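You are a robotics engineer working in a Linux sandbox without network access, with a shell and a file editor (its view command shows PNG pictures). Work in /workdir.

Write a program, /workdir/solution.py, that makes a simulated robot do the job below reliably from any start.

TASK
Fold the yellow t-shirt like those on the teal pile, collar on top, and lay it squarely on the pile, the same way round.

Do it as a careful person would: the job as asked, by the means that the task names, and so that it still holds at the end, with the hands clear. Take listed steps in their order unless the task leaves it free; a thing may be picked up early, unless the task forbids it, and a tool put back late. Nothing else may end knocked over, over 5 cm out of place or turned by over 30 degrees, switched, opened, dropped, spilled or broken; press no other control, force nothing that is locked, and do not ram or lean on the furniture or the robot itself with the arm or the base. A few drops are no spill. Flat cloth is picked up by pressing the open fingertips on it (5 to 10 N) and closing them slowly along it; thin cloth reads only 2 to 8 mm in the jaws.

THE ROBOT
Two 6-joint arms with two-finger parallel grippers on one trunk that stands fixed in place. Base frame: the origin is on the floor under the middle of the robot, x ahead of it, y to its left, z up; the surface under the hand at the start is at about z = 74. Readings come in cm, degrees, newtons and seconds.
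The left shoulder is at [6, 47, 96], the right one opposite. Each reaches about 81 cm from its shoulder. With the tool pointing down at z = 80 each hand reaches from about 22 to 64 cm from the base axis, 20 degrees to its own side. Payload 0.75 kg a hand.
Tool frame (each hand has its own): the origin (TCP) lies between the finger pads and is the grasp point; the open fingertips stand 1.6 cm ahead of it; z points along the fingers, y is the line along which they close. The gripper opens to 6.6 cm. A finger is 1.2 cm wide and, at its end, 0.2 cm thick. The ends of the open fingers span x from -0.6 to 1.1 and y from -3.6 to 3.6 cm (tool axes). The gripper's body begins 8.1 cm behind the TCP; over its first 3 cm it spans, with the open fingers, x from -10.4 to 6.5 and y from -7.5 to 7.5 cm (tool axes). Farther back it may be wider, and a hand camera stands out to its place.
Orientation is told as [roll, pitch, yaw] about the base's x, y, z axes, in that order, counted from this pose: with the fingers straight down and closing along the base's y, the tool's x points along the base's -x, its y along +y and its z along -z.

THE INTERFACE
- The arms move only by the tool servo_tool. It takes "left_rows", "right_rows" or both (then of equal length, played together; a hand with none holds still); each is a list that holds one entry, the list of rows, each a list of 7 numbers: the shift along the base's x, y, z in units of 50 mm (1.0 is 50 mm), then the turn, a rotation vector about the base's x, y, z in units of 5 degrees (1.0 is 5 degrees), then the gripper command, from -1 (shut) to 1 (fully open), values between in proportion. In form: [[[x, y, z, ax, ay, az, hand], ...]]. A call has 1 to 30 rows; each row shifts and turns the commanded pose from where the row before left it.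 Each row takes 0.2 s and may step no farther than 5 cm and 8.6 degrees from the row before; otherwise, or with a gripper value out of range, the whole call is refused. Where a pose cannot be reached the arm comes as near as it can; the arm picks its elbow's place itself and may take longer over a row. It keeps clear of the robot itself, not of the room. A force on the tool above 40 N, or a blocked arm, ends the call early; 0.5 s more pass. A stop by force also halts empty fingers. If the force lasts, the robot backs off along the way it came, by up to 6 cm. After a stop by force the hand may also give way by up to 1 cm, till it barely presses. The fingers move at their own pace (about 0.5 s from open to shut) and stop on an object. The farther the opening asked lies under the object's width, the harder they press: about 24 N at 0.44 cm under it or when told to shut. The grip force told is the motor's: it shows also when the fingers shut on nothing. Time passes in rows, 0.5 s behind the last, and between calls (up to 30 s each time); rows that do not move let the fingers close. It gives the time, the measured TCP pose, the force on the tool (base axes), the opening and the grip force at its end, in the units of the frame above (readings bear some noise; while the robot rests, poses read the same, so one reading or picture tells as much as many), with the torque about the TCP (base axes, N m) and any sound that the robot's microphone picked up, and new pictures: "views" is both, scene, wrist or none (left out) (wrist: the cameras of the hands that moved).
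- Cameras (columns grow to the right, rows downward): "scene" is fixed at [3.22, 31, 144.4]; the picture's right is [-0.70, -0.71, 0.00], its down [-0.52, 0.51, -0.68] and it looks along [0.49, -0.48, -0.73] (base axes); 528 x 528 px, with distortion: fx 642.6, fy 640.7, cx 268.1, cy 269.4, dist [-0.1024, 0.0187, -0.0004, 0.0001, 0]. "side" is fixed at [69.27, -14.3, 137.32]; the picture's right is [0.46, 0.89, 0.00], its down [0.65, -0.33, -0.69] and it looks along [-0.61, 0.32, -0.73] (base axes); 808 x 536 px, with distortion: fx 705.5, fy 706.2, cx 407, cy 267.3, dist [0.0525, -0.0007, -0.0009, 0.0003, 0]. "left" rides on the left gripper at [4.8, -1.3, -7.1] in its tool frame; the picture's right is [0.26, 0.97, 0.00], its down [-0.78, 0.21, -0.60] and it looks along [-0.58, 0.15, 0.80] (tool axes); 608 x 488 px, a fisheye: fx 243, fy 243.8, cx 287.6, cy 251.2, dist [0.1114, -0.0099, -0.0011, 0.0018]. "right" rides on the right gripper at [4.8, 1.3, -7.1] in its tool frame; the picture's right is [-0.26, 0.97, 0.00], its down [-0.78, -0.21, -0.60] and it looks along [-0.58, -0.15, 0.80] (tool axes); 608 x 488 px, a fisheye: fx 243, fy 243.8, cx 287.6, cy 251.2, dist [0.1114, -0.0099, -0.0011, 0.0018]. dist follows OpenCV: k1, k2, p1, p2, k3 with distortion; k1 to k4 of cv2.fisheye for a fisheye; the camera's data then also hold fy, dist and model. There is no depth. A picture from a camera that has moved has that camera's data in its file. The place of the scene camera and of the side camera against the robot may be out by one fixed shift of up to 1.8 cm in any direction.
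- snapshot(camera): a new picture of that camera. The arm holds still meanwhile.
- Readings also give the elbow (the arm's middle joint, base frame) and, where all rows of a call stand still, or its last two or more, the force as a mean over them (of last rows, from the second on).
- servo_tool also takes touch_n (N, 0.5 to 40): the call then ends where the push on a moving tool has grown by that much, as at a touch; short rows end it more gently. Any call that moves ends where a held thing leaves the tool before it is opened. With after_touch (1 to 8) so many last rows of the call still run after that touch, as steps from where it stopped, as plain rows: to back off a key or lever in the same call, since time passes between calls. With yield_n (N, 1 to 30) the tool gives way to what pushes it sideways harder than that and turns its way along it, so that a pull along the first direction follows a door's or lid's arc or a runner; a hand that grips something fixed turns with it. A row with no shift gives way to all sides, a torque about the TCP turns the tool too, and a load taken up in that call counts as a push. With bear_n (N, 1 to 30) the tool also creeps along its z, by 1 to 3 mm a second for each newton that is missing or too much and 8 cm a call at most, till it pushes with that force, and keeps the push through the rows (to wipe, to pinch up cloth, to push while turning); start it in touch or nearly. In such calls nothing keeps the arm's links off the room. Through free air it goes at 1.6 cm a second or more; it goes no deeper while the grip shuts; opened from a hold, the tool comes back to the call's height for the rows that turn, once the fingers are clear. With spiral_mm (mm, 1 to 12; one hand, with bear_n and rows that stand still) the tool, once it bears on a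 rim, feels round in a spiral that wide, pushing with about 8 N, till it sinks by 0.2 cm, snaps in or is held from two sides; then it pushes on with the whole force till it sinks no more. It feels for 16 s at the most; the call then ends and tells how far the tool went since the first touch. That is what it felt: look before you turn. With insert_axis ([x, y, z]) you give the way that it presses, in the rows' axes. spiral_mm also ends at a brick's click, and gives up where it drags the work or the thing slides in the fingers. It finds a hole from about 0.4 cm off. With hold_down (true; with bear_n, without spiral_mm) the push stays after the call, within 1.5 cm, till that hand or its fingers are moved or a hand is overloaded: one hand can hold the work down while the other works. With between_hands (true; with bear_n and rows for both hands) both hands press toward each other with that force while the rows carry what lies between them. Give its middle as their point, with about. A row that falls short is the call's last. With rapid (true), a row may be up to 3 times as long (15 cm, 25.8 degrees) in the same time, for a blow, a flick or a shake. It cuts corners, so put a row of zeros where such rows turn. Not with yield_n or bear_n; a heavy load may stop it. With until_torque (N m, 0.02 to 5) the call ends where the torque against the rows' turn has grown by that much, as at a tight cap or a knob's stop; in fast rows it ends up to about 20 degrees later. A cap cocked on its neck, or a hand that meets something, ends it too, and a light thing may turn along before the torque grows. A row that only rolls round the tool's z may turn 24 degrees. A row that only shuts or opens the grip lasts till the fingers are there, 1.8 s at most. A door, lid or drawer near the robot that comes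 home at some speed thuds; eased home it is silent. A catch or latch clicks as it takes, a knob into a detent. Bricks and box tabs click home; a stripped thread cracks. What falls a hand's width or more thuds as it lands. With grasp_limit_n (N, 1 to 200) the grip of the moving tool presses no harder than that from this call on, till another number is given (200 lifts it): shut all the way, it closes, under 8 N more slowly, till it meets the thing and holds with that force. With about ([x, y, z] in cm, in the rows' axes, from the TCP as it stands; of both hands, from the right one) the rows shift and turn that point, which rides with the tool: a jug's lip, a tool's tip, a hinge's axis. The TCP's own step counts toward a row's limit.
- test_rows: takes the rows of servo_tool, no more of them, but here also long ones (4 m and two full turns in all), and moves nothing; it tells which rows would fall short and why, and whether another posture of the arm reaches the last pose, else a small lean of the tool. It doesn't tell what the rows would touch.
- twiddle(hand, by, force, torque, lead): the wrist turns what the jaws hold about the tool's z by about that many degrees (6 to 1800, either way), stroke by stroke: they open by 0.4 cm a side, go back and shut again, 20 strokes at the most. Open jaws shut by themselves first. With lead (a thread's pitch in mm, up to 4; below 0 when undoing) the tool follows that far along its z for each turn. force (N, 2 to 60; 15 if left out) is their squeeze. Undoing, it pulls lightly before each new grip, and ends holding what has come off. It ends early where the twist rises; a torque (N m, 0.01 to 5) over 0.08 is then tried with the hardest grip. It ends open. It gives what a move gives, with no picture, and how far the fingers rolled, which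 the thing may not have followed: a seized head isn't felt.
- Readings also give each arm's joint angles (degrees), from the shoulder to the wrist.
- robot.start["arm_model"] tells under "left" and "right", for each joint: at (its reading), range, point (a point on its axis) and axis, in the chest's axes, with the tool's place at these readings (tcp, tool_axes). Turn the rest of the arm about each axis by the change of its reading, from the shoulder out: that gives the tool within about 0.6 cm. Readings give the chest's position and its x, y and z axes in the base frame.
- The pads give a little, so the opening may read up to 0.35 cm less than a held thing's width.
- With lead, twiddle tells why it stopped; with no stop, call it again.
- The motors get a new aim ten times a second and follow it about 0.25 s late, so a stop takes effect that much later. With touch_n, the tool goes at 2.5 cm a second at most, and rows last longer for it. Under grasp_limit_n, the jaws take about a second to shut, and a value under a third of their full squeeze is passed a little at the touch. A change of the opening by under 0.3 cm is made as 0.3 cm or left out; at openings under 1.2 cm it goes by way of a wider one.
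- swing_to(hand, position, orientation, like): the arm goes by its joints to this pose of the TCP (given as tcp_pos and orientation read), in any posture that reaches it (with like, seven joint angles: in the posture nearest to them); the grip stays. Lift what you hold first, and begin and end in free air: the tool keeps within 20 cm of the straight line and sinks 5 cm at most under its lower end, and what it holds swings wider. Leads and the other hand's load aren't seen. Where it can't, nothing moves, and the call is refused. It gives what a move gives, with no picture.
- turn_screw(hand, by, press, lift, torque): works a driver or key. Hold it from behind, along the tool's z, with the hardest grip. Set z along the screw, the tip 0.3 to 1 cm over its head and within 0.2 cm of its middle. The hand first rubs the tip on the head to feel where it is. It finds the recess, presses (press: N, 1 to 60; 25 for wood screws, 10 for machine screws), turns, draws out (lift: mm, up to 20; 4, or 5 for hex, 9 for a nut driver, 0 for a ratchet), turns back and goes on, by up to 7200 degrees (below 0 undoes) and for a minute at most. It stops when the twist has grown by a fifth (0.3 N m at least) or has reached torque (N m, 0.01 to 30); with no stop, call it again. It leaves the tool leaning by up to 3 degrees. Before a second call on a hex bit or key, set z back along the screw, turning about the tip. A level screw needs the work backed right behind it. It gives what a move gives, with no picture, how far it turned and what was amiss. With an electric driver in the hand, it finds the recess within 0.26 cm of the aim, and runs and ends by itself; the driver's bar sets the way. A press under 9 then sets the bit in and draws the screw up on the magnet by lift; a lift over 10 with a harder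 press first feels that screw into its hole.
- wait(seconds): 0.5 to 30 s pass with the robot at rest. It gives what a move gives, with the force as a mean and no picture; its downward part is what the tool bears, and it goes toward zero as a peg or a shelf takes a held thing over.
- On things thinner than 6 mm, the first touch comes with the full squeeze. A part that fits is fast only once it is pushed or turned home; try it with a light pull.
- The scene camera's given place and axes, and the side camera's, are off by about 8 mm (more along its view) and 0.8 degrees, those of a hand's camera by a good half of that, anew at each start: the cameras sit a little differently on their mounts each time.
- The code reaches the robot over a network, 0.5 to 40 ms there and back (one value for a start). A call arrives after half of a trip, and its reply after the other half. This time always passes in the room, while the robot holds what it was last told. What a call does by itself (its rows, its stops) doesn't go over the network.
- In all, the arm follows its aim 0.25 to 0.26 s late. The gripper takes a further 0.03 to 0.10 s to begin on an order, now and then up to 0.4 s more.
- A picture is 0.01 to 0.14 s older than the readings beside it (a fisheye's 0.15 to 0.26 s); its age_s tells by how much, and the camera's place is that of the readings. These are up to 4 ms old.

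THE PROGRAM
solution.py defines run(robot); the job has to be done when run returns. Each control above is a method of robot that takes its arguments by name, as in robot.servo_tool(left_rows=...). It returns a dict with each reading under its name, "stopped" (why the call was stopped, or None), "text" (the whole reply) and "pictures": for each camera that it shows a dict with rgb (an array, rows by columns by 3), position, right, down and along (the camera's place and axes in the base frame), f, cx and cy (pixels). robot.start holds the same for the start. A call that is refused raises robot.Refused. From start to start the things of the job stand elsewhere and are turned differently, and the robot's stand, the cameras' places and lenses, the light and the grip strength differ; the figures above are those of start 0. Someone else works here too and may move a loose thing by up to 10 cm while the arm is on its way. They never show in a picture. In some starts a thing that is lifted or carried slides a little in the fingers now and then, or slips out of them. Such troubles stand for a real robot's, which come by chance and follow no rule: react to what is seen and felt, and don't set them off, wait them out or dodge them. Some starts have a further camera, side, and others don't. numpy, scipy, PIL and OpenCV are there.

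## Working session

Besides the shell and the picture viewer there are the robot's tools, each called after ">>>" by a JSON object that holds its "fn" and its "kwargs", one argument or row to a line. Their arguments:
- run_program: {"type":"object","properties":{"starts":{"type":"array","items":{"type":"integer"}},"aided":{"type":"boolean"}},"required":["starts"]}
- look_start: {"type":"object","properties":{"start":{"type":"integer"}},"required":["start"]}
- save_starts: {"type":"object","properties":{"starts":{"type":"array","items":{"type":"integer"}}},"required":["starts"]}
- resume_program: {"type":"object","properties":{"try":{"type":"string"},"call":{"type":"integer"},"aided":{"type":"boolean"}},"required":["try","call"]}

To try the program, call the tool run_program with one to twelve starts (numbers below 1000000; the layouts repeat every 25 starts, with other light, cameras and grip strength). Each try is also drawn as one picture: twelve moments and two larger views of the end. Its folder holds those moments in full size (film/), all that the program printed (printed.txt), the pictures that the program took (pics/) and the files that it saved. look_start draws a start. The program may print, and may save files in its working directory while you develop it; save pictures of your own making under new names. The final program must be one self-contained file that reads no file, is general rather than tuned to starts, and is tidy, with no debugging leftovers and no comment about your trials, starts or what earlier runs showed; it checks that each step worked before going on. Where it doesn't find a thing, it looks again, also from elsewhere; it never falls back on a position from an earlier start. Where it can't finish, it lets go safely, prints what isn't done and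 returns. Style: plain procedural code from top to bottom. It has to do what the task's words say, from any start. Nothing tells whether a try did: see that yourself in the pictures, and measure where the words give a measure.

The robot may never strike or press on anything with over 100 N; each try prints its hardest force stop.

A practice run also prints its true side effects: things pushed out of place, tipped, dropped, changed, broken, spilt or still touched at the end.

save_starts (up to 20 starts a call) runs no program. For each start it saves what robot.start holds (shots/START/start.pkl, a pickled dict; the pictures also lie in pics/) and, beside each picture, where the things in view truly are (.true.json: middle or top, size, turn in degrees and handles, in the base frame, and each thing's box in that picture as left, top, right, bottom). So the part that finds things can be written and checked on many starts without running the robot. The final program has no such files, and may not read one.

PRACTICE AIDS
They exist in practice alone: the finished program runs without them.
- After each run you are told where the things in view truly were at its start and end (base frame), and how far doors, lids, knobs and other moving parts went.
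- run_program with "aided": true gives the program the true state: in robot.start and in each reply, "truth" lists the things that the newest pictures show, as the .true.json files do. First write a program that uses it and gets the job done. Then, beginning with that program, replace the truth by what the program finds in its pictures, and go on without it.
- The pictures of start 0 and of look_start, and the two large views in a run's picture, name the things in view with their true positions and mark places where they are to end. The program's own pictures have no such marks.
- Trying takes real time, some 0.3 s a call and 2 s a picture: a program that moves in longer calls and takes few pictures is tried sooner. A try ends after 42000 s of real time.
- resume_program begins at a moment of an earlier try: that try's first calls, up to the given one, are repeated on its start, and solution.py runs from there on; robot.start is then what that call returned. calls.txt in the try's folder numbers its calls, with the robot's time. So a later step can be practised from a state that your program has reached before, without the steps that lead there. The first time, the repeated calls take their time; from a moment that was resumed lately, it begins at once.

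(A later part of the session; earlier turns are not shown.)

```bash
cd /workdir && cat src/c_fold.py
```

```text
# ---------------------------------------------------------------- folded garments

PILE_TOP = TABLE + 4.2
PILE_EDGE = PILE_TOP - 1.4     # the height at which the top shirt is widest
PACKET_EDGE = 1.0              # and that of the folded yellow shirt above what it lies on


def rectangle(size):
    return np.array([[1, 1], [1, -1], [-1, -1], [-1, 1]]) * np.asarray(size) / 2


def collar_shape(size):
    """The outline of a folded shirt with its collar ahead."""
    half = size * np.array([[-0.5, 0.43], [-0.455, 0.5], [0.41, 0.5], [0.5, 0.25], [0.455, 0.125]])
    return np.r_[half, half[::-1] * [1, -1]]


def fit_box(points, grain, shape, frame, size):
    """The frame and size, near the given ones, at which an outline fits edge points, and how badly it does."""
    def misses(numbers):
        return beyond(shape(numbers[3:]), to_frame(numbers, points)) / grain

    numbers = robust_fit(misses, np.r_[frame, size], np.array([4, 4, 8, 2, 2]))
    return {'frame': numbers[:3], 'size': numbers[3:], 'miss': np.log1p(misses(numbers) ** 2).mean()}


def look_over(rig, spot):
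    """Views of a spot from three sides, by the right hand."""
    lift_hands(rig)
    move(rig, {'left': [REST['left']]})
    views = []
    for heading in (0, -70, -130):
        x, y = spot - 3 * direction(heading)
        views += look_from(rig, {'right': np.array([max(x, 30), y, 98, heading, -5, 0, FULL_OPENING])})
    return views


def locate_pile(rig, spot):
    """The frame, towards the collar, and the size of the teal pile near a spot."""
    for _ in range(4):
        views = look_over(rig, spot)
        patch = patch_of(rig, views, 'teal', PILE_EDGE)
        if patch is None:
            spot = np.array([spot[0], max(spot[1] - 15, -60)])
            continue
        middle, size, angle = cv2.minAreaRect(patch.astype(np.float32))
        if np.linalg.norm(middle - spot) < 6:
            angle = (angle + 90 * (size[0] < size[1]) + 90) % 180 - 90
            points, grain = edge_points(rig, views, 'teal', PILE_EDGE)
            fits = [fit_box(points, grain, collar_shape, [*middle, angle + flip], sorted(size, reverse=True))
                    for flip in (0, 180)]
            pile = min(fits, key=lambda fit: fit['miss'])
            if pile['miss'] < 1.5:
                return {**pile, 'size': pile['size'] + 1}
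        spot = np.array(middle)
    raise RuntimeError('the teal pile was not found')


# ---------------------------------------------------------------- handling cloth

HAND_ON = {1: 'left', -1: 'right'}
REST = mirrored(36, 23, 95, 0, 0)
CLEAR = 87.0                   # fingertips this high pass over everything on the table
NEAREST = 22.0                 # fingertips on the table keep this far ahead, or the hand meets the robot's stand
FARTHEST = 74.0                # and they get no farther than this from their shoulder


def overreach(rig, hand, point):
    return np.linalg.norm(point - rig[hand]['points'][1, :2]) - FARTHEST


def lift_hands(rig):
    low = {hand: [changed(rig[hand]['place'], z=CLEAR)] for hand in HANDS if rig[hand]['place'][2] < CLEAR - 2}
    if low:
        move(rig, low)


def rest(rig):
    """Take each hand back to its own side, from where both can go anywhere without crossing."""
    lift_hands(rig)
    move(rig, {hand: [place] for hand, place in REST.items()})


def look_over_shirt(rig):
    rest(rig)
    return [view for spot in ((30, 15, 97, 0, -3), (50, 12, 97, -10, 8)) for view in look_from(rig, mirrored(*spot))]


def relocate(rig, shirt):
    """Look at the shirt, wherever it now lies, and bring its frame and fold lines up to date."""
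    for _ in range(3):
        views = look_over_shirt(rig)
        fits = [locate_shirt(rig, views, shirt, shirt['frame'])]
        patch = patch_of(rig, views, 'yellow', CLOTH)
        if fits[0]['miss'] > 3 and patch is not None:
            outline, angles = folded_outline(shirt['half'], shirt['folds']), shirt['frame'][2] + np.arange(-45, 46, 5)
            fits.append(locate_shirt(rig, views, shirt, rough_frame(patch, outline, angles)))
        best = min(fits, key=lambda fit: fit['miss'])
        if best['miss'] < 8:
            shirt.update(best)
            return views
    raise RuntimeError('the shirt has lost its shape')


def press_down(rig, places, force):
    """Set the fingertips on the cloth and bear on it, allowing for the way that they creep outward then."""
    creep = {hand: 0.06 * force * direction(bearing(place[:2] - rig[hand]['points'][1, :2]))
             for hand, place in places.items()}
    for rises, pace in (((6, 2), 4), ((0.2,), 1)):
        move(rig, {hand: [place + np.r_[-creep[hand], rise, 0, 0, 0, 0] for rise in rises]
                   for hand, place in places.items()}, pace)
    rows = {hand: np.array([[0] * 6 + [grip_command(place[6])]] * 5) for hand, place in places.items()}
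    play(rig, rows, bear_n=force, insert_axis=[0, 0, -1])


def holding(rig, hand):
    return rig['now'][hand + '_opening'] > 0.12


def pinch(rig, places, points):
    """Press the open fingers on the cloth, shut them while each hand slides to its point, and lift."""
    press_down(rig, places, 7)
    rows = {hand: np.array([[*(points[hand] - place[:2]) / 30, 0, 0, 0, 0, grip_command(opening)]
                            for opening in np.linspace(place[6], 0, 7)[1:]] + [[0] * 6 + [-1]])
            for hand, place in places.items()}
    done = play(rig, rows, bear_n=7, insert_axis=[0, 0, -1])
    if done < 7:
        play(rig, {hand: r[done:] for hand, r in rows.items()}, bear_n=7, insert_axis=[0, 0, -1])
    for hand, place in places.items():
        rig[hand]['place'] = np.r_[fingertips(rig, hand), place[3:6], 0]
    follow(rig, {hand: [changed(rig[hand]['place'], x=max(points[hand][0], NEAREST + 0.5), z=place[2] + 3.3)]
                 for hand, place in places.items()}, 1.8)


def make_grip(point, edges, ways, lean, outer, height=CLOTH, slide=(0, 0), dip=0):
    """How to pinch at a point inside edges (bearing outward, distance), in one of some ways (heading, opening).

    The finger on the outer side (1 for left of the heading, -1 for right) does the closing, while the hand slides.
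    """
    return {'aim': point, 'point': point, 'edges': edges, 'ways': ways, 'lean': lean, 'outer': outer,
            'height': height, 'slide': np.array(slide), 'dip': dip, 'deeper': 0}


def grip_place(rig, hand, grip):
    """The place at which the open fingers come down, in the first of a grip's ways that is in easy reach."""
    for heading, opening in grip['ways']:
        opening = min(opening + grip['deeper'], FULL_OPENING)
        middle = grip['point'] + grip['outer'] * opening / 2 * direction(heading + 90)
        place = lean_to_reach(rig, hand, [*middle, grip['height'], heading, grip['lean'], -grip['outer'] * grip['dip'], opening])
        if abs(place[4] - grip['lean']) < 5:
            break
    return place


def place_above(rig, hand, grip):
    """A place over a grip from which the hand's camera sees it."""
    x, y, _, heading, lean = grip_place(rig, hand, grip)[:5]
    x, y = [x, y] - 0.16 * max(0, lean - 10) * direction(heading)
    return np.array([x, y, max(CLEAR + 2, grip['height'] + 12), heading, lean, 0, FULL_OPENING])


def take_hold(rig, grips, outline):
    """Look closely at each grip's edges and pinch there; a hand that comes up empty tries farther in.

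    Gives False, with both hands empty, if the cloth no longer lies within its outline or a hand gets no hold.
    """
    empty = dict(grips)
    for deeper in (0, 0.4, 0.8, 0.4, 1.2):
        views = look_from(rig, {hand: place_above(rig, hand, grip) for hand, grip in empty.items()})
        height = np.mean([grip['height'] for grip in empty.values()]) + 0.1
        if len(empty) == 2 and not lies_as_seen(rig, views, 'yellow', outline, height, 1.6):
            return False
        for view, grip in zip(views, empty.values()):
            for angle, distance in grip['edges']:
                edge = edge_near(rig, [view], grip['point'] + distance * direction(angle), direction(angle), height)
                grip['point'] = edge - (distance + deeper) * direction(angle)
            grip['point'][0], grip['deeper'] = max(grip['point'][0], NEAREST), deeper
        pinch(rig, {hand: grip_place(rig, hand, grip) for hand, grip in empty.items()},
              {hand: grip['point'] + grip['slide'] for hand, grip in empty.items()})
        empty = {hand: grip for hand, grip in grips.items() if not holding(rig, hand)}
        if not empty:
            return True
    lay_down(rig)
    return False


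def let_go(rig, pushes):
    """Open the fingers while each hand pushes on, which unrolls what it held, and lift it away."""
    paths = {}
    for hand, push in pushes.items():
        place, push = rig[hand]['place'], np.r_[push, np.zeros(5)]
        paths[hand] = [changed(place + share * push, opening=opening) for share, opening in ((0.3, 1.3), (0.7, 2.6))]
        paths[hand] += [changed(place + push, opening=2.6), changed(place + push, opening=2.6, z=CLEAR)]
    if follow(rig, paths, 3) < 4:
        for hand in pushes:
            opened = changed(rig[hand]['place'], opening=2.6)
            follow(rig, {hand: [opened, opened, changed(opened, z=CLEAR), REST[hand]]}, 3)


def lay_down(rig):
    """Lower whatever the hands hold, where they are, and let it go."""
    places = {hand: rig[hand]['place'] for hand in HANDS if rig[hand]['place'][6] == 0 and holding(rig, hand)}
    if places:
        follow(rig, {hand: [changed(place, z=min(place[2], PILE_TOP + 2))] for hand, place in places.items()}, 2)
        let_go(rig, {hand: np.zeros(2) for hand in places})


def turn_over(rig, paths, pushes):
    """Carry the held cloth along the paths and let it go there. Gives whether that was done.

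    If it slips from a hand on the first half of the way, the other hand lays it back; later, that goes on alone.
    """
    starts = {hand: changed(rig[hand]['place'], z=CLOTH + 1.5) for hand in paths}
    done = follow(rig, {hand: path[:-2] for hand, path in paths.items()}, 2.5)
    if done < 4 and not all(holding(rig, hand) for hand in paths):
        move(rig, {hand: [*path[:done][::-1], starts[hand]] for hand, path in paths.items()}, 2)
        let_go(rig, {hand: -pushes[hand] for hand in paths})
        return False
    for _ in range(3):
        done += follow(rig, {hand: path[done:] for hand, path in paths.items()}, 1.5)
        if all(done == len(path) for path in paths.values()):
            let_go(rig, {hand: pushes[hand] for hand in paths})
            return True
    raise RuntimeError('an arm was stopped while it carried the cloth')


def leading_spots(shirt, goal):
    """For each hand a spot on the shirt, at the edge that leads on the way to a frame, and a heading."""
    ahead, aside = to_frame(shirt['frame'], to_table(goal, [24, 0])) - [24, 0]
    shoulders = {side: [39, side * 5.5] if side in shirt['folds'] else [36.5, side * 15] for side in HAND_ON}
    hips = {side: [8, side * (5.5 if side in shirt['folds'] else 10)] for side in HAND_ON}
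    if abs(ahead) > abs(aside):
        return {HAND_ON[side]: (spot, -side * 40) for side, spot in (shoulders if ahead > 0 else hips).items()}
    side = int(np.sign(aside))
    return {HAND_ON[-side]: (hips[side], side * 85), HAND_ON[side]: (shoulders[side], -side * 25)}


def slide_shirt(rig, shirt, goal):
    """Draw the shirt over the table to a new frame, with two shut hands pressed on it."""
    frame, spots = shirt['frame'], leading_spots(shirt, goal)
    starts = {}
    for hand, (spot, heading) in spots.items():
        while spot[0] > WAIST and max(overreach(rig, hand, to_table(f, spot)) for f in (frame, goal)) > -1.5:
            spot[0] -= 0.5
        ends = [lean_to_reach(rig, hand, [*to_table(f, spot), CLOTH, heading, 0, 0, 0]) for f in (frame, goal)]
        starts[hand] = changed(ends[0], lean=max(end[4] for end in ends))
    rest(rig)
    move(rig, {hand: [changed(start, z=CLEAR)] for hand, start in starts.items()})
    press_down(rig, starts, 4)
    ways = {hand: to_table(goal, spots[hand][0]) - fingertips(rig, hand)[:2] for hand in starts}
    count = min(int(max(map(np.linalg.norm, ways.values())) / 1.2) + 2, 30)
    rows = {hand: np.array([[*(way + 0.4 * way / np.linalg.norm(way)) / count / 5, 0, 0, 0, 0, -1]] * count)
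            for hand, way in ways.items()}
    play(rig, rows, bear_n=4, insert_axis=[0, 0, -1])
    settle(rig, starts)
    shirt['frame'] = np.array(goal, float)


# ---------------------------------------------------------------- the side folds

HEM_REACH = 4.3                # the hem's middle lies this far from the side being folded, for the far arm to reach
CHEST = 31.0                   # along the shirt, where the sleeves come to lie
CUFF_DEPTH = 2.6               # how far inside the edge the cuff is pinched
HEM_DEPTH = {1: 2.2, -1: 1.5}  # and the hem's corner, on the left and on the right
SLIDE_TURN = (4, 8)            # one slide turns the shirt no more than this, with no side or one side folded
HAND_ROOM = 3.5                # the left cuff is drawn in by this much, as furniture may stand right beside it


def working_frame(shirt, side, pile):
    """Where the shirt should lie for both hands to reach a side, clear of the pile and of things on the left."""
    frame, half = shirt['frame'], shirt['half']
    angle = np.sign(frame[2]) * max(0, abs(frame[2]) - SLIDE_TURN[len(shirt['folds'])])
    goal = np.array([NEAREST + 1.5 + max(0, side * half[HEM, 1] * direction(angle)[1]), -side * HEM_REACH, angle])
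    if 1 not in shirt['folds']:
        goal[1] -= max(0, to_table(goal, half[CUFF_HIGH])[1] - shirt['leftmost'] + HAND_ROOM * (side > 0))
    outline = folded_outline(half, shirt['folds'])
    while beyond(rectangle(pile['size']), to_frame(pile['frame'], to_table(goal, outline))).min() < 1.5:
        goal[1] += 0.25
    return goal


def bring_in_reach(rig, shirt, side, pile):
    """Slide the shirt, if need be, sideways and then lengthwise until a side can be folded."""
    for attempt in range(6):
        frame, goal = shirt['frame'], working_frame(shirt, side, pile)
        shifts = to_table(goal, [[0, 0], [CHEST, 0]]) - to_table(frame, [[0, 0], [CHEST, 0]])
        room = side < 0 or to_table(frame, shirt['half'][CUFF_HIGH])[1] < shirt['leftmost'] - HAND_ROOM + 1
        between = side * frame[1] < -0.5 and -side * to_table(frame, [CHEST, 0])[1] < 7.5
        ahead = goal[0] - frame[0]
        if not room or abs(frame[2]) > 9 or not between and np.abs(shifts[:, 1]).max() > 1.5:
            goal[0] = frame[0] + np.clip(ahead, *0.4 * abs(shifts[:, 1].mean()) * np.array([-1, 1]))
        elif not -1.5 < ahead < (0.9 if attempt < 2 else 2):
            goal = np.r_[to_table(frame, [ahead + 0.3, 0]), frame[2]]
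        else:
            return
        slide_shirt(rig, shirt, goal)
        relocate(rig, shirt)
    raise RuntimeError('the shirt could not be drawn within reach')


def cuff_grip(shirt, side):
    """The grip across the cuff, a little above its middle."""
    frame, half = shirt['frame'], shirt['half']
    heading = frame[2] + side * bearing(half[CUFF_HIGH] - half[CUFF_LOW])
    point = to_table(frame, (0.4 * half[CUFF_LOW] + 0.6 * half[CUFF_HIGH]) * [1, side])
    point -= CUFF_DEPTH * direction(heading + side * 90)
    return make_grip(point, [(heading + side * 90, CUFF_DEPTH)], [(heading, CUFF_DEPTH + 1)], 20 * (side > 0), side)


def hem_grip(shirt, side):
    """The grip at the hem's corner, aslant so that the other side's arm gets there past the stand."""
    frame, depth = shirt['frame'], HEM_DEPTH[side]
    point = to_table(frame, [1, side * (shirt['half'][HEM, 1] - depth)])
    edges = [(frame[2] + 180, 1), (frame[2] + side * 90, depth)]
    ways = [(heading, (depth + 0.7) / direction(heading - frame[2])[0]) for heading in -side * np.arange(45, 66, 2)]
    return make_grip(point, edges * 2, ways, -25, side, slide=1.4 * direction(frame[2]))


def side_paths(rig, shirt, side, grips, edge):
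    """The arcs on which the hands turn a side over a line that lies at a distance from the shirt's middle."""
    frame, paths = shirt['frame'], {}
    for hand, grip in grips.items():
        start = rig[hand]['place'][3:6]
        if hand == HAND_ON[side]:
            slack, ahead, height, swing = 1.2, -0.5, 1.6 + 0.7 * (-side in shirt['folds']), 0.8
            end = np.array([2 * frame[2] - start[0], 8, 0])
        else:
            slack, ahead, height, swing = 1.0, 1.4, 1.5, 1.0
            end = np.array([0, -12, side * 30])
        along, across = to_frame(frame, grip['aim']) - [0, side * grip['deeper']]
        radius = side * across - edge - slack - 0.9 * grip['deeper']
        paths[hand] = []
        for angle in (50, 70, 90, 110, 130, 150, 165, 180):
            inward, up = radius * (direction(angle) * [-1, 1] + [1, 0])
            x, y = to_table(frame, [along + ahead, across - side * inward])
            pose = start + (end - start) * min((angle - 30) / 120, 1)
            paths[hand].append(np.array([max(x, NEAREST), y, CLOTH + height + swing * up, *pose, 0]))
    return paths


def side_grips(shirt, side):
    return {HAND_ON[side]: cuff_grip(shirt, side), HAND_ON[-side]: hem_grip(shirt, side)}


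def turn_side_over(rig, shirt, side, grips, edge):
    """Carry what the grips hold of a side over its fold line. Gives whether that was done."""
    inward = direction(shirt['frame'][2] - side * 90)
    pushes = {HAND_ON[side]: 3.2 * inward, HAND_ON[-side]: inward}
    return turn_over(rig, side_paths(rig, shirt, side, grips, edge), pushes)


def tuck_in(rig, shirt, side, edge):
    """Make sure that a folded side ends at its line; a hem corner or a cuff that lies beyond is folded in anew."""
    for _ in range(4):
        views = relocate(rig, shirt)
        frame, patch = shirt['frame'], patch_of(rig, views, 'yellow', CLOTH)
        tip = patch[np.argsort(patch @ direction(frame[2] + side * 90))[-8:]].mean(axis=0)
        along, across = to_frame(frame, tip)
        if side * across < edge + 1.5:
            return
        hand, corner = (HAND_ON[side], CUFF_HIGH) if along > WAIST else (HAND_ON[-side], HEM)
        grip = side_grips(shirt, side)[hand]
        grip['point'] = grip['aim'] + tip - to_table(frame, shirt['half'][corner] * [1, side])
        rest(rig)
        if take_hold(rig, {hand: grip}, shirt['outline']):
            turn_side_over(rig, shirt, side, {hand: grip}, edge)
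    raise RuntimeError(f'the {HAND_ON[side]} side sticks out')


def fold_side(rig, shirt, side, pile):
    """Turn one side of the shirt, with its sleeve, over onto the back."""
    edge = pile['size'][1] / 2
    for _ in range(4):
        bring_in_reach(rig, shirt, side, pile)
        grips = side_grips(shirt, side)
        rest(rig)
        if take_hold(rig, grips, shirt['outline']) and turn_side_over(rig, shirt, side, grips, edge):
            shirt['folds'][side] = np.full(3, edge - 0.3)
            tuck_in(rig, shirt, side, edge)
            return
        relocate(rig, shirt)
    raise RuntimeError(f'the {HAND_ON[side]} side could not be folded in')


def fold_sides(rig, shirt, pile):
    """Fold both sides in, first the one that is in reach, which leaves a strip."""
    relocate(rig, shirt)
    first = -1 if shirt['frame'][1] > 0.5 else 1
    for side in (first, -first):
        fold_side(rig, shirt, side, pile)


# ---------------------------------------------------------------- the fold in half

def shoulder_grips(shirt):
    """The grips that take each shoulder together with the side folded onto it."""
    frame, half, grips = shirt['frame'], shirt['half'], {}
    inset, down = 2.3, 3.2
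    for hand, side in SIDE.items():
        across = shirt['folds'][side][2] - inset
        along = np.interp(across, half[[COLLAR, SHOULDER], 1], half[[COLLAR, SHOULDER], 0]) - down
        edges = [(frame[2], down), (frame[2] + side * 90, inset), (frame[2], down)]
        point = to_table(frame, [along, side * across])
        grips[hand] = make_grip(point, edges, [(frame[2] - side * 45, 4.3)], 35, side, CLOTH + 0.2)
    return grips


def peeling_paths(frame, grips):
    """The low paths on which the hands bring the shoulders to the hem, turning as the cloth does."""
    paths = {}
    for hand, side in SIDE.items():
        along, across = to_frame(frame, grips[hand]['point']) + [0, side * 0.5]
        landing = max(0, NEAREST - frame[0]) + 2 + grips[hand]['deeper']
        stations = ((along - 0.5, 3.3, 45), (along - 3, 5.5, 45), (along - 8, 8, 65), (along - 20, 8, 90),
                    (landing + 9, 7, 120), (landing + 3.5, 5, 120), (landing, 2.5, 120))
        paths[hand] = [np.array([*to_table(frame, [ahead, across]), CLOTH + up, frame[2] - side * heading, 35, 0, 0])
                       for ahead, up, heading in stations]
    return paths


def fold_in_half(rig, shirt):
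    """Take the strip by its shoulders and peel the chest over onto the lower half, which brings the collar on top."""
    for _ in range(5):
        frame, grips = shirt['frame'], shoulder_grips(shirt)
        pushes = {hand: 3 * direction(frame[2] + side * 165) for hand, side in SIDE.items()}
        if max(overreach(rig, hand, grip['point']) for hand, grip in grips.items()) > 0 or frame[0] < NEAREST - 1:
            slide_shirt(rig, shirt, np.array([NEAREST + 1, 0, 0]))
        elif take_hold(rig, grips, shirt['outline']) and turn_over(rig, peeling_paths(frame, grips), pushes):
            return
        relocate(rig, shirt)
    raise RuntimeError('the shirt could not be folded in half')
```

```bash
cd /workdir && cat src/b_see.py
```

```text
# ---------------------------------------------------------------- the hand cameras

def colour_masks(rgb, limits):
    """Which pixels show yellow cloth, bare wood and teal cloth. The first pictures add to the limits for yellow."""
    image = cv2.GaussianBlur(rgb.astype(np.float32), (0, 0), 1.0) + 3
    red, green, blue = np.moveaxis(np.log(image), 2, 0)
    warm = (image.max(axis=2) > 70) & (red - green > -0.03) & (red - blue > 0.15)
    yellowness = np.clip((2 * green - red - blue) * 200 + 60, 0, 255).astype(np.uint8)
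    if len(limits) < 5 and warm.any():
        limits.append(cv2.threshold(yellowness[warm], 0, 255, cv2.THRESH_OTSU)[0])
    limit = np.median(limits or 255)
    masks = warm & (yellowness > limit), (image.max(axis=2) > 25) & (red - green < -0.2)
    yellow, teal = (~large_patches(~large_patches(mask, 300), 1000) for mask in masks)
    return yellow, warm & ~yellow & ~teal, teal


def large_patches(mask, least):
    mask = cv2.morphologyEx(mask.astype(np.uint8), cv2.MORPH_OPEN, np.ones((3, 3), np.uint8))
    _, labels, stats, _ = cv2.connectedComponentsWithStats(mask)
    return (stats[:, cv2.CC_STAT_AREA] > least)[labels] & (mask > 0)


def border_pixels(inside, outside):
    """Pixels on the border of one mask, where it meets the other and nothing hides it."""
    hidden = cv2.morphologyEx((~inside & ~outside).astype(np.uint8), cv2.MORPH_OPEN, np.ones((3, 3), np.uint8))
    hidden[[0, -1]] = hidden[:, [0, -1]] = 1
    cross = cv2.getStructuringElement(cv2.MORPH_CROSS, (3, 3))
    border = cv2.morphologyEx(inside.astype(np.uint8), cv2.MORPH_GRADIENT, cross) > 0
    return np.argwhere(border & (cv2.dilate(hidden, np.ones((9, 9), np.uint8)) == 0))[:, ::-1].astype(float)


def pixel_rays(picture, pixels):
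    """Unit rays, in the camera's own axes, through pixels of a fisheye picture."""
    flat = (pixels - [picture['cx'], picture['cy']]) / [picture['f'], picture['fy']]
    radius = np.linalg.norm(flat, axis=1) + 1e-9
    angle = radius.copy()
    for _ in range(20):
        angle = radius / np.polyval([*picture['dist'][::-1], 1], angle ** 2)
    return np.c_[flat * (np.sin(angle) / radius)[:, None], np.cos(angle)]


def take_view(rig, hand):
    picture = rig['robot'].snapshot(camera=hand)['pictures'][hand]
    return make_view(rig, hand, picture, rig['now'])


def make_view(rig, hand, picture, reading):
    tcp, tool = read_pose(reading, hand)
    joints = read_joints(reading, hand)
    yellow, wood, teal = colour_masks(picture['rgb'], rig[hand]['yellow limits'])
    axes = np.array([picture['right'], picture['down'], picture['along']])
    view = {'hand': hand, 'picture': picture, 'joints': joints, 'motion': chain(rig[hand], joints)[3],
            'mount': (np.array(picture['position']) - tcp) @ tool, 'axes': axes @ tool,
            'yellow': yellow, 'wood': wood, 'teal': teal}
    for name, inside, outside in (('yellow', yellow, wood | teal), ('teal', teal, wood)):
        rays = pixel_rays(picture, border_pixels(inside, outside))
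        view[name + ' rays'] = rays[rays @ axes[:, 2] < -0.4]
    return view


def camera_pose(rig, view, flaws=None):
    """The true place and axes (as rows) of the camera that took a view."""
    arm = rig[view['hand']]
    flaws = arm['flaws'] if flaws is None else flaws
    tcp, tool = chain(arm, view['joints'] + joint_error(flaws, view['motion']))[:2]
    return tcp + tool @ (view['mount'] + flaws[3:6]), view['axes'] @ (tool @ turn(flaws[:3])).T


def on_level(camera, rays, height):
    """Where rays meet a level plane, and how many cm there a pixel's error makes."""
    origin, axes = camera
    rays = rays @ axes
    distance = (height - origin[2]) / rays[:, 2]
    return origin[:2] + rays[:, :2] * distance[:, None], distance / np.sqrt(np.abs(rays[:, 2])) / 243


def pixels_of(rig, view, points):
    origin, axes = camera_pose(rig, view)
    picture, local = view['picture'], (points - origin) @ axes.T
    radius = np.hypot(local[..., 0], local[..., 1]) + 1e-9
    angle = np.arctan2(radius, local[..., 2])
    scale = angle * np.polyval([*picture['dist'][::-1], 1], angle ** 2) / radius
    pixels = local[..., :2] * scale[..., None] * [picture['f'], picture['fy']] + [picture['cx'], picture['cy']]
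    return pixels.astype(np.float32)


def share_of(rig, views, colour, points):
    """For each point, the share of the views seeing it in which it has the colour (nan if none does)."""
    votes = np.zeros((2, *points.shape[:-1]))
    for view in views:
        pixels = pixels_of(rig, view, points)
        for vote, mask in zip(votes, (view[colour], view['yellow'] | view['wood'] | view['teal'])):
            vote += cv2.remap(mask.astype(np.uint8), pixels, None, cv2.INTER_NEAREST)
    return votes[0] / np.where(votes[1] > 0, votes[1], np.nan)


def patch_of(rig, views, colour, height):
    """The points, half a cm apart, of the largest patch of a colour on the table; None if there is none."""
    grid = np.stack(np.meshgrid(np.arange(12, 85, 0.5), np.arange(-75, 55, 0.5), [height], indexing='ij'), -1)[:, :, 0]
    mask = (np.nan_to_num(share_of(rig, views, colour, grid)) > 0.5).astype(np.uint8)
    count, labels, stats, _ = cv2.connectedComponentsWithStats(mask)
    if count < 2 or stats[1:, cv2.CC_STAT_AREA].max() < 600:
        return None
    return grid[labels == 1 + stats[1:, cv2.CC_STAT_AREA].argmax()][:, :2]


def to_table(frame, points):
    """Points given along and across a frame (x, y, angle), in the base frame."""
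    points = np.asarray(points, float)
    return frame[:2] + points[..., :1] * direction(frame[2]) + points[..., 1:2] * direction(frame[2] + 90)


def to_frame(frame, points):
    return (points - frame[:2]) @ np.array([direction(frame[2]), direction(frame[2] + 90)]).T


def beyond(polygon, points):
    """Distance of points from a clockwise polygon's edge, positive outside."""
    sides = np.roll(polygon, -1, axis=0) - polygon
    offsets = points[:, None] - polygon
    along = np.clip((offsets * sides).sum(axis=2) / ((sides ** 2).sum(axis=1) + 1e-9), 0, 1)
    offsets = offsets - along[..., None] * sides
    nearest = np.linalg.norm(offsets, axis=2).argmin(axis=1)
    offsets, sides = offsets[np.arange(len(points)), nearest], sides[nearest]
    return np.linalg.norm(offsets, axis=1) * np.sign(sides[:, 0] * offsets[:, 1] - sides[:, 1] * offsets[:, 0])


def robust_fit(misses, guess, spread):
    """The numbers near a guess that make the misses (in pixels) small, whatever a few stray ones say."""
    def cost(steps, scale):
        miss = misses(guess + steps * spread) / scale
        return np.r_[np.sign(miss) * np.sqrt(np.log1p(miss ** 2)) * scale / 1.5, steps]

    steps = np.zeros(len(guess))
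    for scale in (15, 4, 1.5):
        steps = least_squares(cost, steps, args=(scale,), max_nfev=12).x
    return guess + steps * spread


def some(rays, count):
    return rays[::max(1, len(rays) // count)]


def edge_points(rig, views, colour, height):
    """Points on the edges of the cloth of a colour, and how far out each may be."""
    found = [on_level(camera_pose(rig, view), some(view[colour + ' rays'], 200), height) for view in views]
    points, grain = (np.concatenate(part) for part in zip(*found))
    return points, grain + 0.1


def edge_near(rig, views, point, outward, height):
    """Where a line in an outward direction leaves the yellow cloth, near a point; that point if it meets none."""
    steps = np.arange(-3, 3, 0.1)
    sideways = np.array([-outward[1], outward[0]]) * np.array([-0.3, 0, 0.3])[:, None, None]
    points = np.concatenate([point + steps[:, None] * outward + sideways, np.full((3, len(steps), 1), height)], axis=2)
    votes = np.nan_to_num(share_of(rig, views, 'yellow', points) - 0.5).sum(axis=0)
    last = np.argmax(np.cumsum(votes) - 0.02 * np.abs(steps))
    return point + steps[last] * outward if last else point


# ---------------------------------------------------------------- the shirt

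# Half the outline of a t-shirt, along it from the hem and across it from its middle.
HEM, ARMPIT, CUFF_LOW, CUFF_HIGH, SHOULDER, COLLAR = range(6)
HALF_SHIRT = np.array([[0, 16.9], [26.9, 16.9], [25.2, 20.8], [34.7, 26.8], [40.4, 17.2], [45.0, 6.1],
                       [46.0, 5.7], [44.6, 3.0], [44.35, 0]])
WAIST = 22.0
CLOTH = TABLE + 0.2
FINGER_CORNERS = np.array([[0.85, -3.33], [0.85, 3.33]])     # in the tool's x and y


def shirt_outline(half):
    return np.r_[half, half[-2::-1] * [1, -1]]


def rough_frame(patch, outline, angles):
    """The frame, at one of the angles, in which an outline best covers a patch."""
    moments = cv2.moments(outline.astype(np.float32))
    middle = np.array([moments['m10'], moments['m01']]) / moments['m00']
    frames = [np.r_[patch.mean(axis=0) - to_table(np.array([0, 0, angle]), middle), angle] for angle in angles]
    return min(frames, key=lambda frame: np.maximum(beyond(outline, to_frame(frame, patch[::7])), 0).sum())


def finger_rays(views):
    """Rays to the two corners of the open fingertips that are nearest to the camera of these views."""
    view = views[0]
    bright = cv2.GaussianBlur(np.max([each['picture']['rgb'].max(axis=2) for each in views], axis=0), (0, 0), 0.7)
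    rays = pixel_rays(view['picture'], np.argwhere(bright < 0.55 * np.percentile(bright, 80))[:, ::-1].astype(float))
    rays = rays[rays @ view['axes'][:, 2] > 0.5]
    x, y = on_level((view['mount'], view['axes']), rays, TIP)[0].T
    return rays[[np.argmax(np.where((side * y > 0) & (x < 4), x - 0.7 * np.abs(y), -np.inf)) for side in (-1, 1)]]


def calibrate(rig, views, frame):
    """Fit both arms' flaws and the flat shirt's frame and size to the views. Gives frame, half outline, miss."""
    rays = [some(view['yellow rays'], 60) for view in views]
    own = {hand: [view for view in views if view['hand'] == hand] for hand in HANDS}
    corners = {hand: finger_rays(own[hand]) for hand in HANDS}

    def misses(numbers):
        flaws = dict(zip(HANDS, numbers[5:].reshape(2, -1)))
        found = [on_level(camera_pose(rig, view, flaws[view['hand']]), r, CLOTH) for view, r in zip(views, rays)]
        points, grain = (np.concatenate(part) for part in zip(*found))
        result = [beyond(shirt_outline(HALF_SHIRT * numbers[3:5]), to_frame(numbers, points)) / grain]
        for hand, (view, *_) in own.items():
            camera = view['mount'] + flaws[hand][3:6], view['axes'] @ turn(flaws[hand][:3]).T
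            result += [(on_level(camera, corners[hand], TIP)[0] - FINGER_CORNERS).ravel() / 0.08] * 8
        return np.concatenate(result)

    guess = np.r_[frame, 1, 1, np.zeros(2 * len(FLAW_SPREAD))]
    numbers = robust_fit(misses, guess, np.r_[5, 5, 10, 0.01, 0.01, FLAW_SPREAD, FLAW_SPREAD])
    for hand, flaws in zip(HANDS, numbers[5:].reshape(2, -1)):
        rig[hand]['flaws'] = flaws
    return numbers[:3], HALF_SHIRT * numbers[3:5], np.percentile(np.abs(misses(numbers)), 75)


def look_from(rig, places):
    """Take each hand to its place and give what its camera sees there."""
    move(rig, {hand: [place, place] for hand, place in places.items()})
    return [take_view(rig, hand) for hand in places]


def mirrored(x, y, z, heading, lean):
    """A place for the left hand and its mirror image for the right."""
    return {hand: np.array([x, side * y, z, side * heading, lean, 0, FULL_OPENING]) for hand, side in SIDE.items()}


SURVEY = [(34, 17, 100, 10, 10), (47, 15, 91, 35, 0), (54, 12, 92, -35, 30), (31, 13, 88, -70, 20),
          (30, 17, 94, 20, -10), (44, 15, 98, -15, 15)]


def survey(rig):
    """Look over the table, and measure the arms' flaws against the flat shirt. Gives the shirt and the views."""
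    for offset in (0, 0, 12):
        views = [view for x, y, *more in SURVEY for view in look_from(rig, mirrored(x + offset / 2, y + offset, *more))]
        patch = patch_of(rig, views, 'yellow', CLOTH)
        if patch is None:
            continue
        frame, half, miss = calibrate(rig, views, rough_frame(patch, shirt_outline(HALF_SHIRT), range(-180, 180, 5)))
        if miss < 2.5:
            leftmost = to_table(frame, half[CUFF_HIGH])[1]
            return {'frame': frame, 'flat': half, 'half': half, 'folds': {}, 'leftmost': leftmost}, views
    raise RuntimeError('the yellow shirt was not found lying flat')


def folded_outline(half, folds):
    """The shirt's outline with its sides folded in; folds gives a side's distance at hem, waist and shoulder."""
    halves = []
    for side in (1, -1):
        points = half
        if side in folds:
            near, middle, far = folds[side]
            shoulder = np.interp(far, half[[COLLAR, SHOULDER], 1], half[[COLLAR, SHOULDER], 0])
            points = np.r_[[[0, near], [WAIST, middle], [shoulder, far]], half[COLLAR:]]
        halves.append(points * [1, side])
    return np.r_[halves[0], halves[1][-2::-1]]


def locate_shirt(rig, views, shirt, frame):
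    """Fit the shirt's frame, from a guess, its slack and its fold lines to the views. Gives them with the miss."""
    points, grain = edge_points(rig, views, 'yellow', CLOTH + 0.15 * len(shirt['folds']))

    def unpack(numbers):
        half, folds = shirt['flat'] * [numbers[3], 1], dict(zip(shirt['folds'], numbers[4:].reshape(-1, 3)))
        return {'frame': numbers[:3], 'half': half, 'folds': folds,
                'outline': to_table(numbers[:3], folded_outline(half, folds))}

    def misses(numbers):
        return beyond(unpack(numbers)['outline'], points) / grain

    guess = np.r_[frame, 1, np.ravel(list(shirt['folds'].values()))]
    numbers = robust_fit(misses, guess, np.r_[5, 5, 10, 0.02, np.full(len(guess) - 4, 0.5)])
    return {**unpack(numbers), 'miss': np.percentile(np.abs(misses(numbers)), 75)}


def lies_as_seen(rig, views, colour, outline, height, leeway):
    """Whether the edges of a colour near the hands are where an outline on the table says."""
    points, grain = edge_points(rig, views, colour, height)
    near = np.argsort(grain)[:max(60, np.sum(grain < 0.22))]
    return len(near) > 20 and np.percentile(np.abs(beyond(outline, points[near])), 60) < leeway
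```

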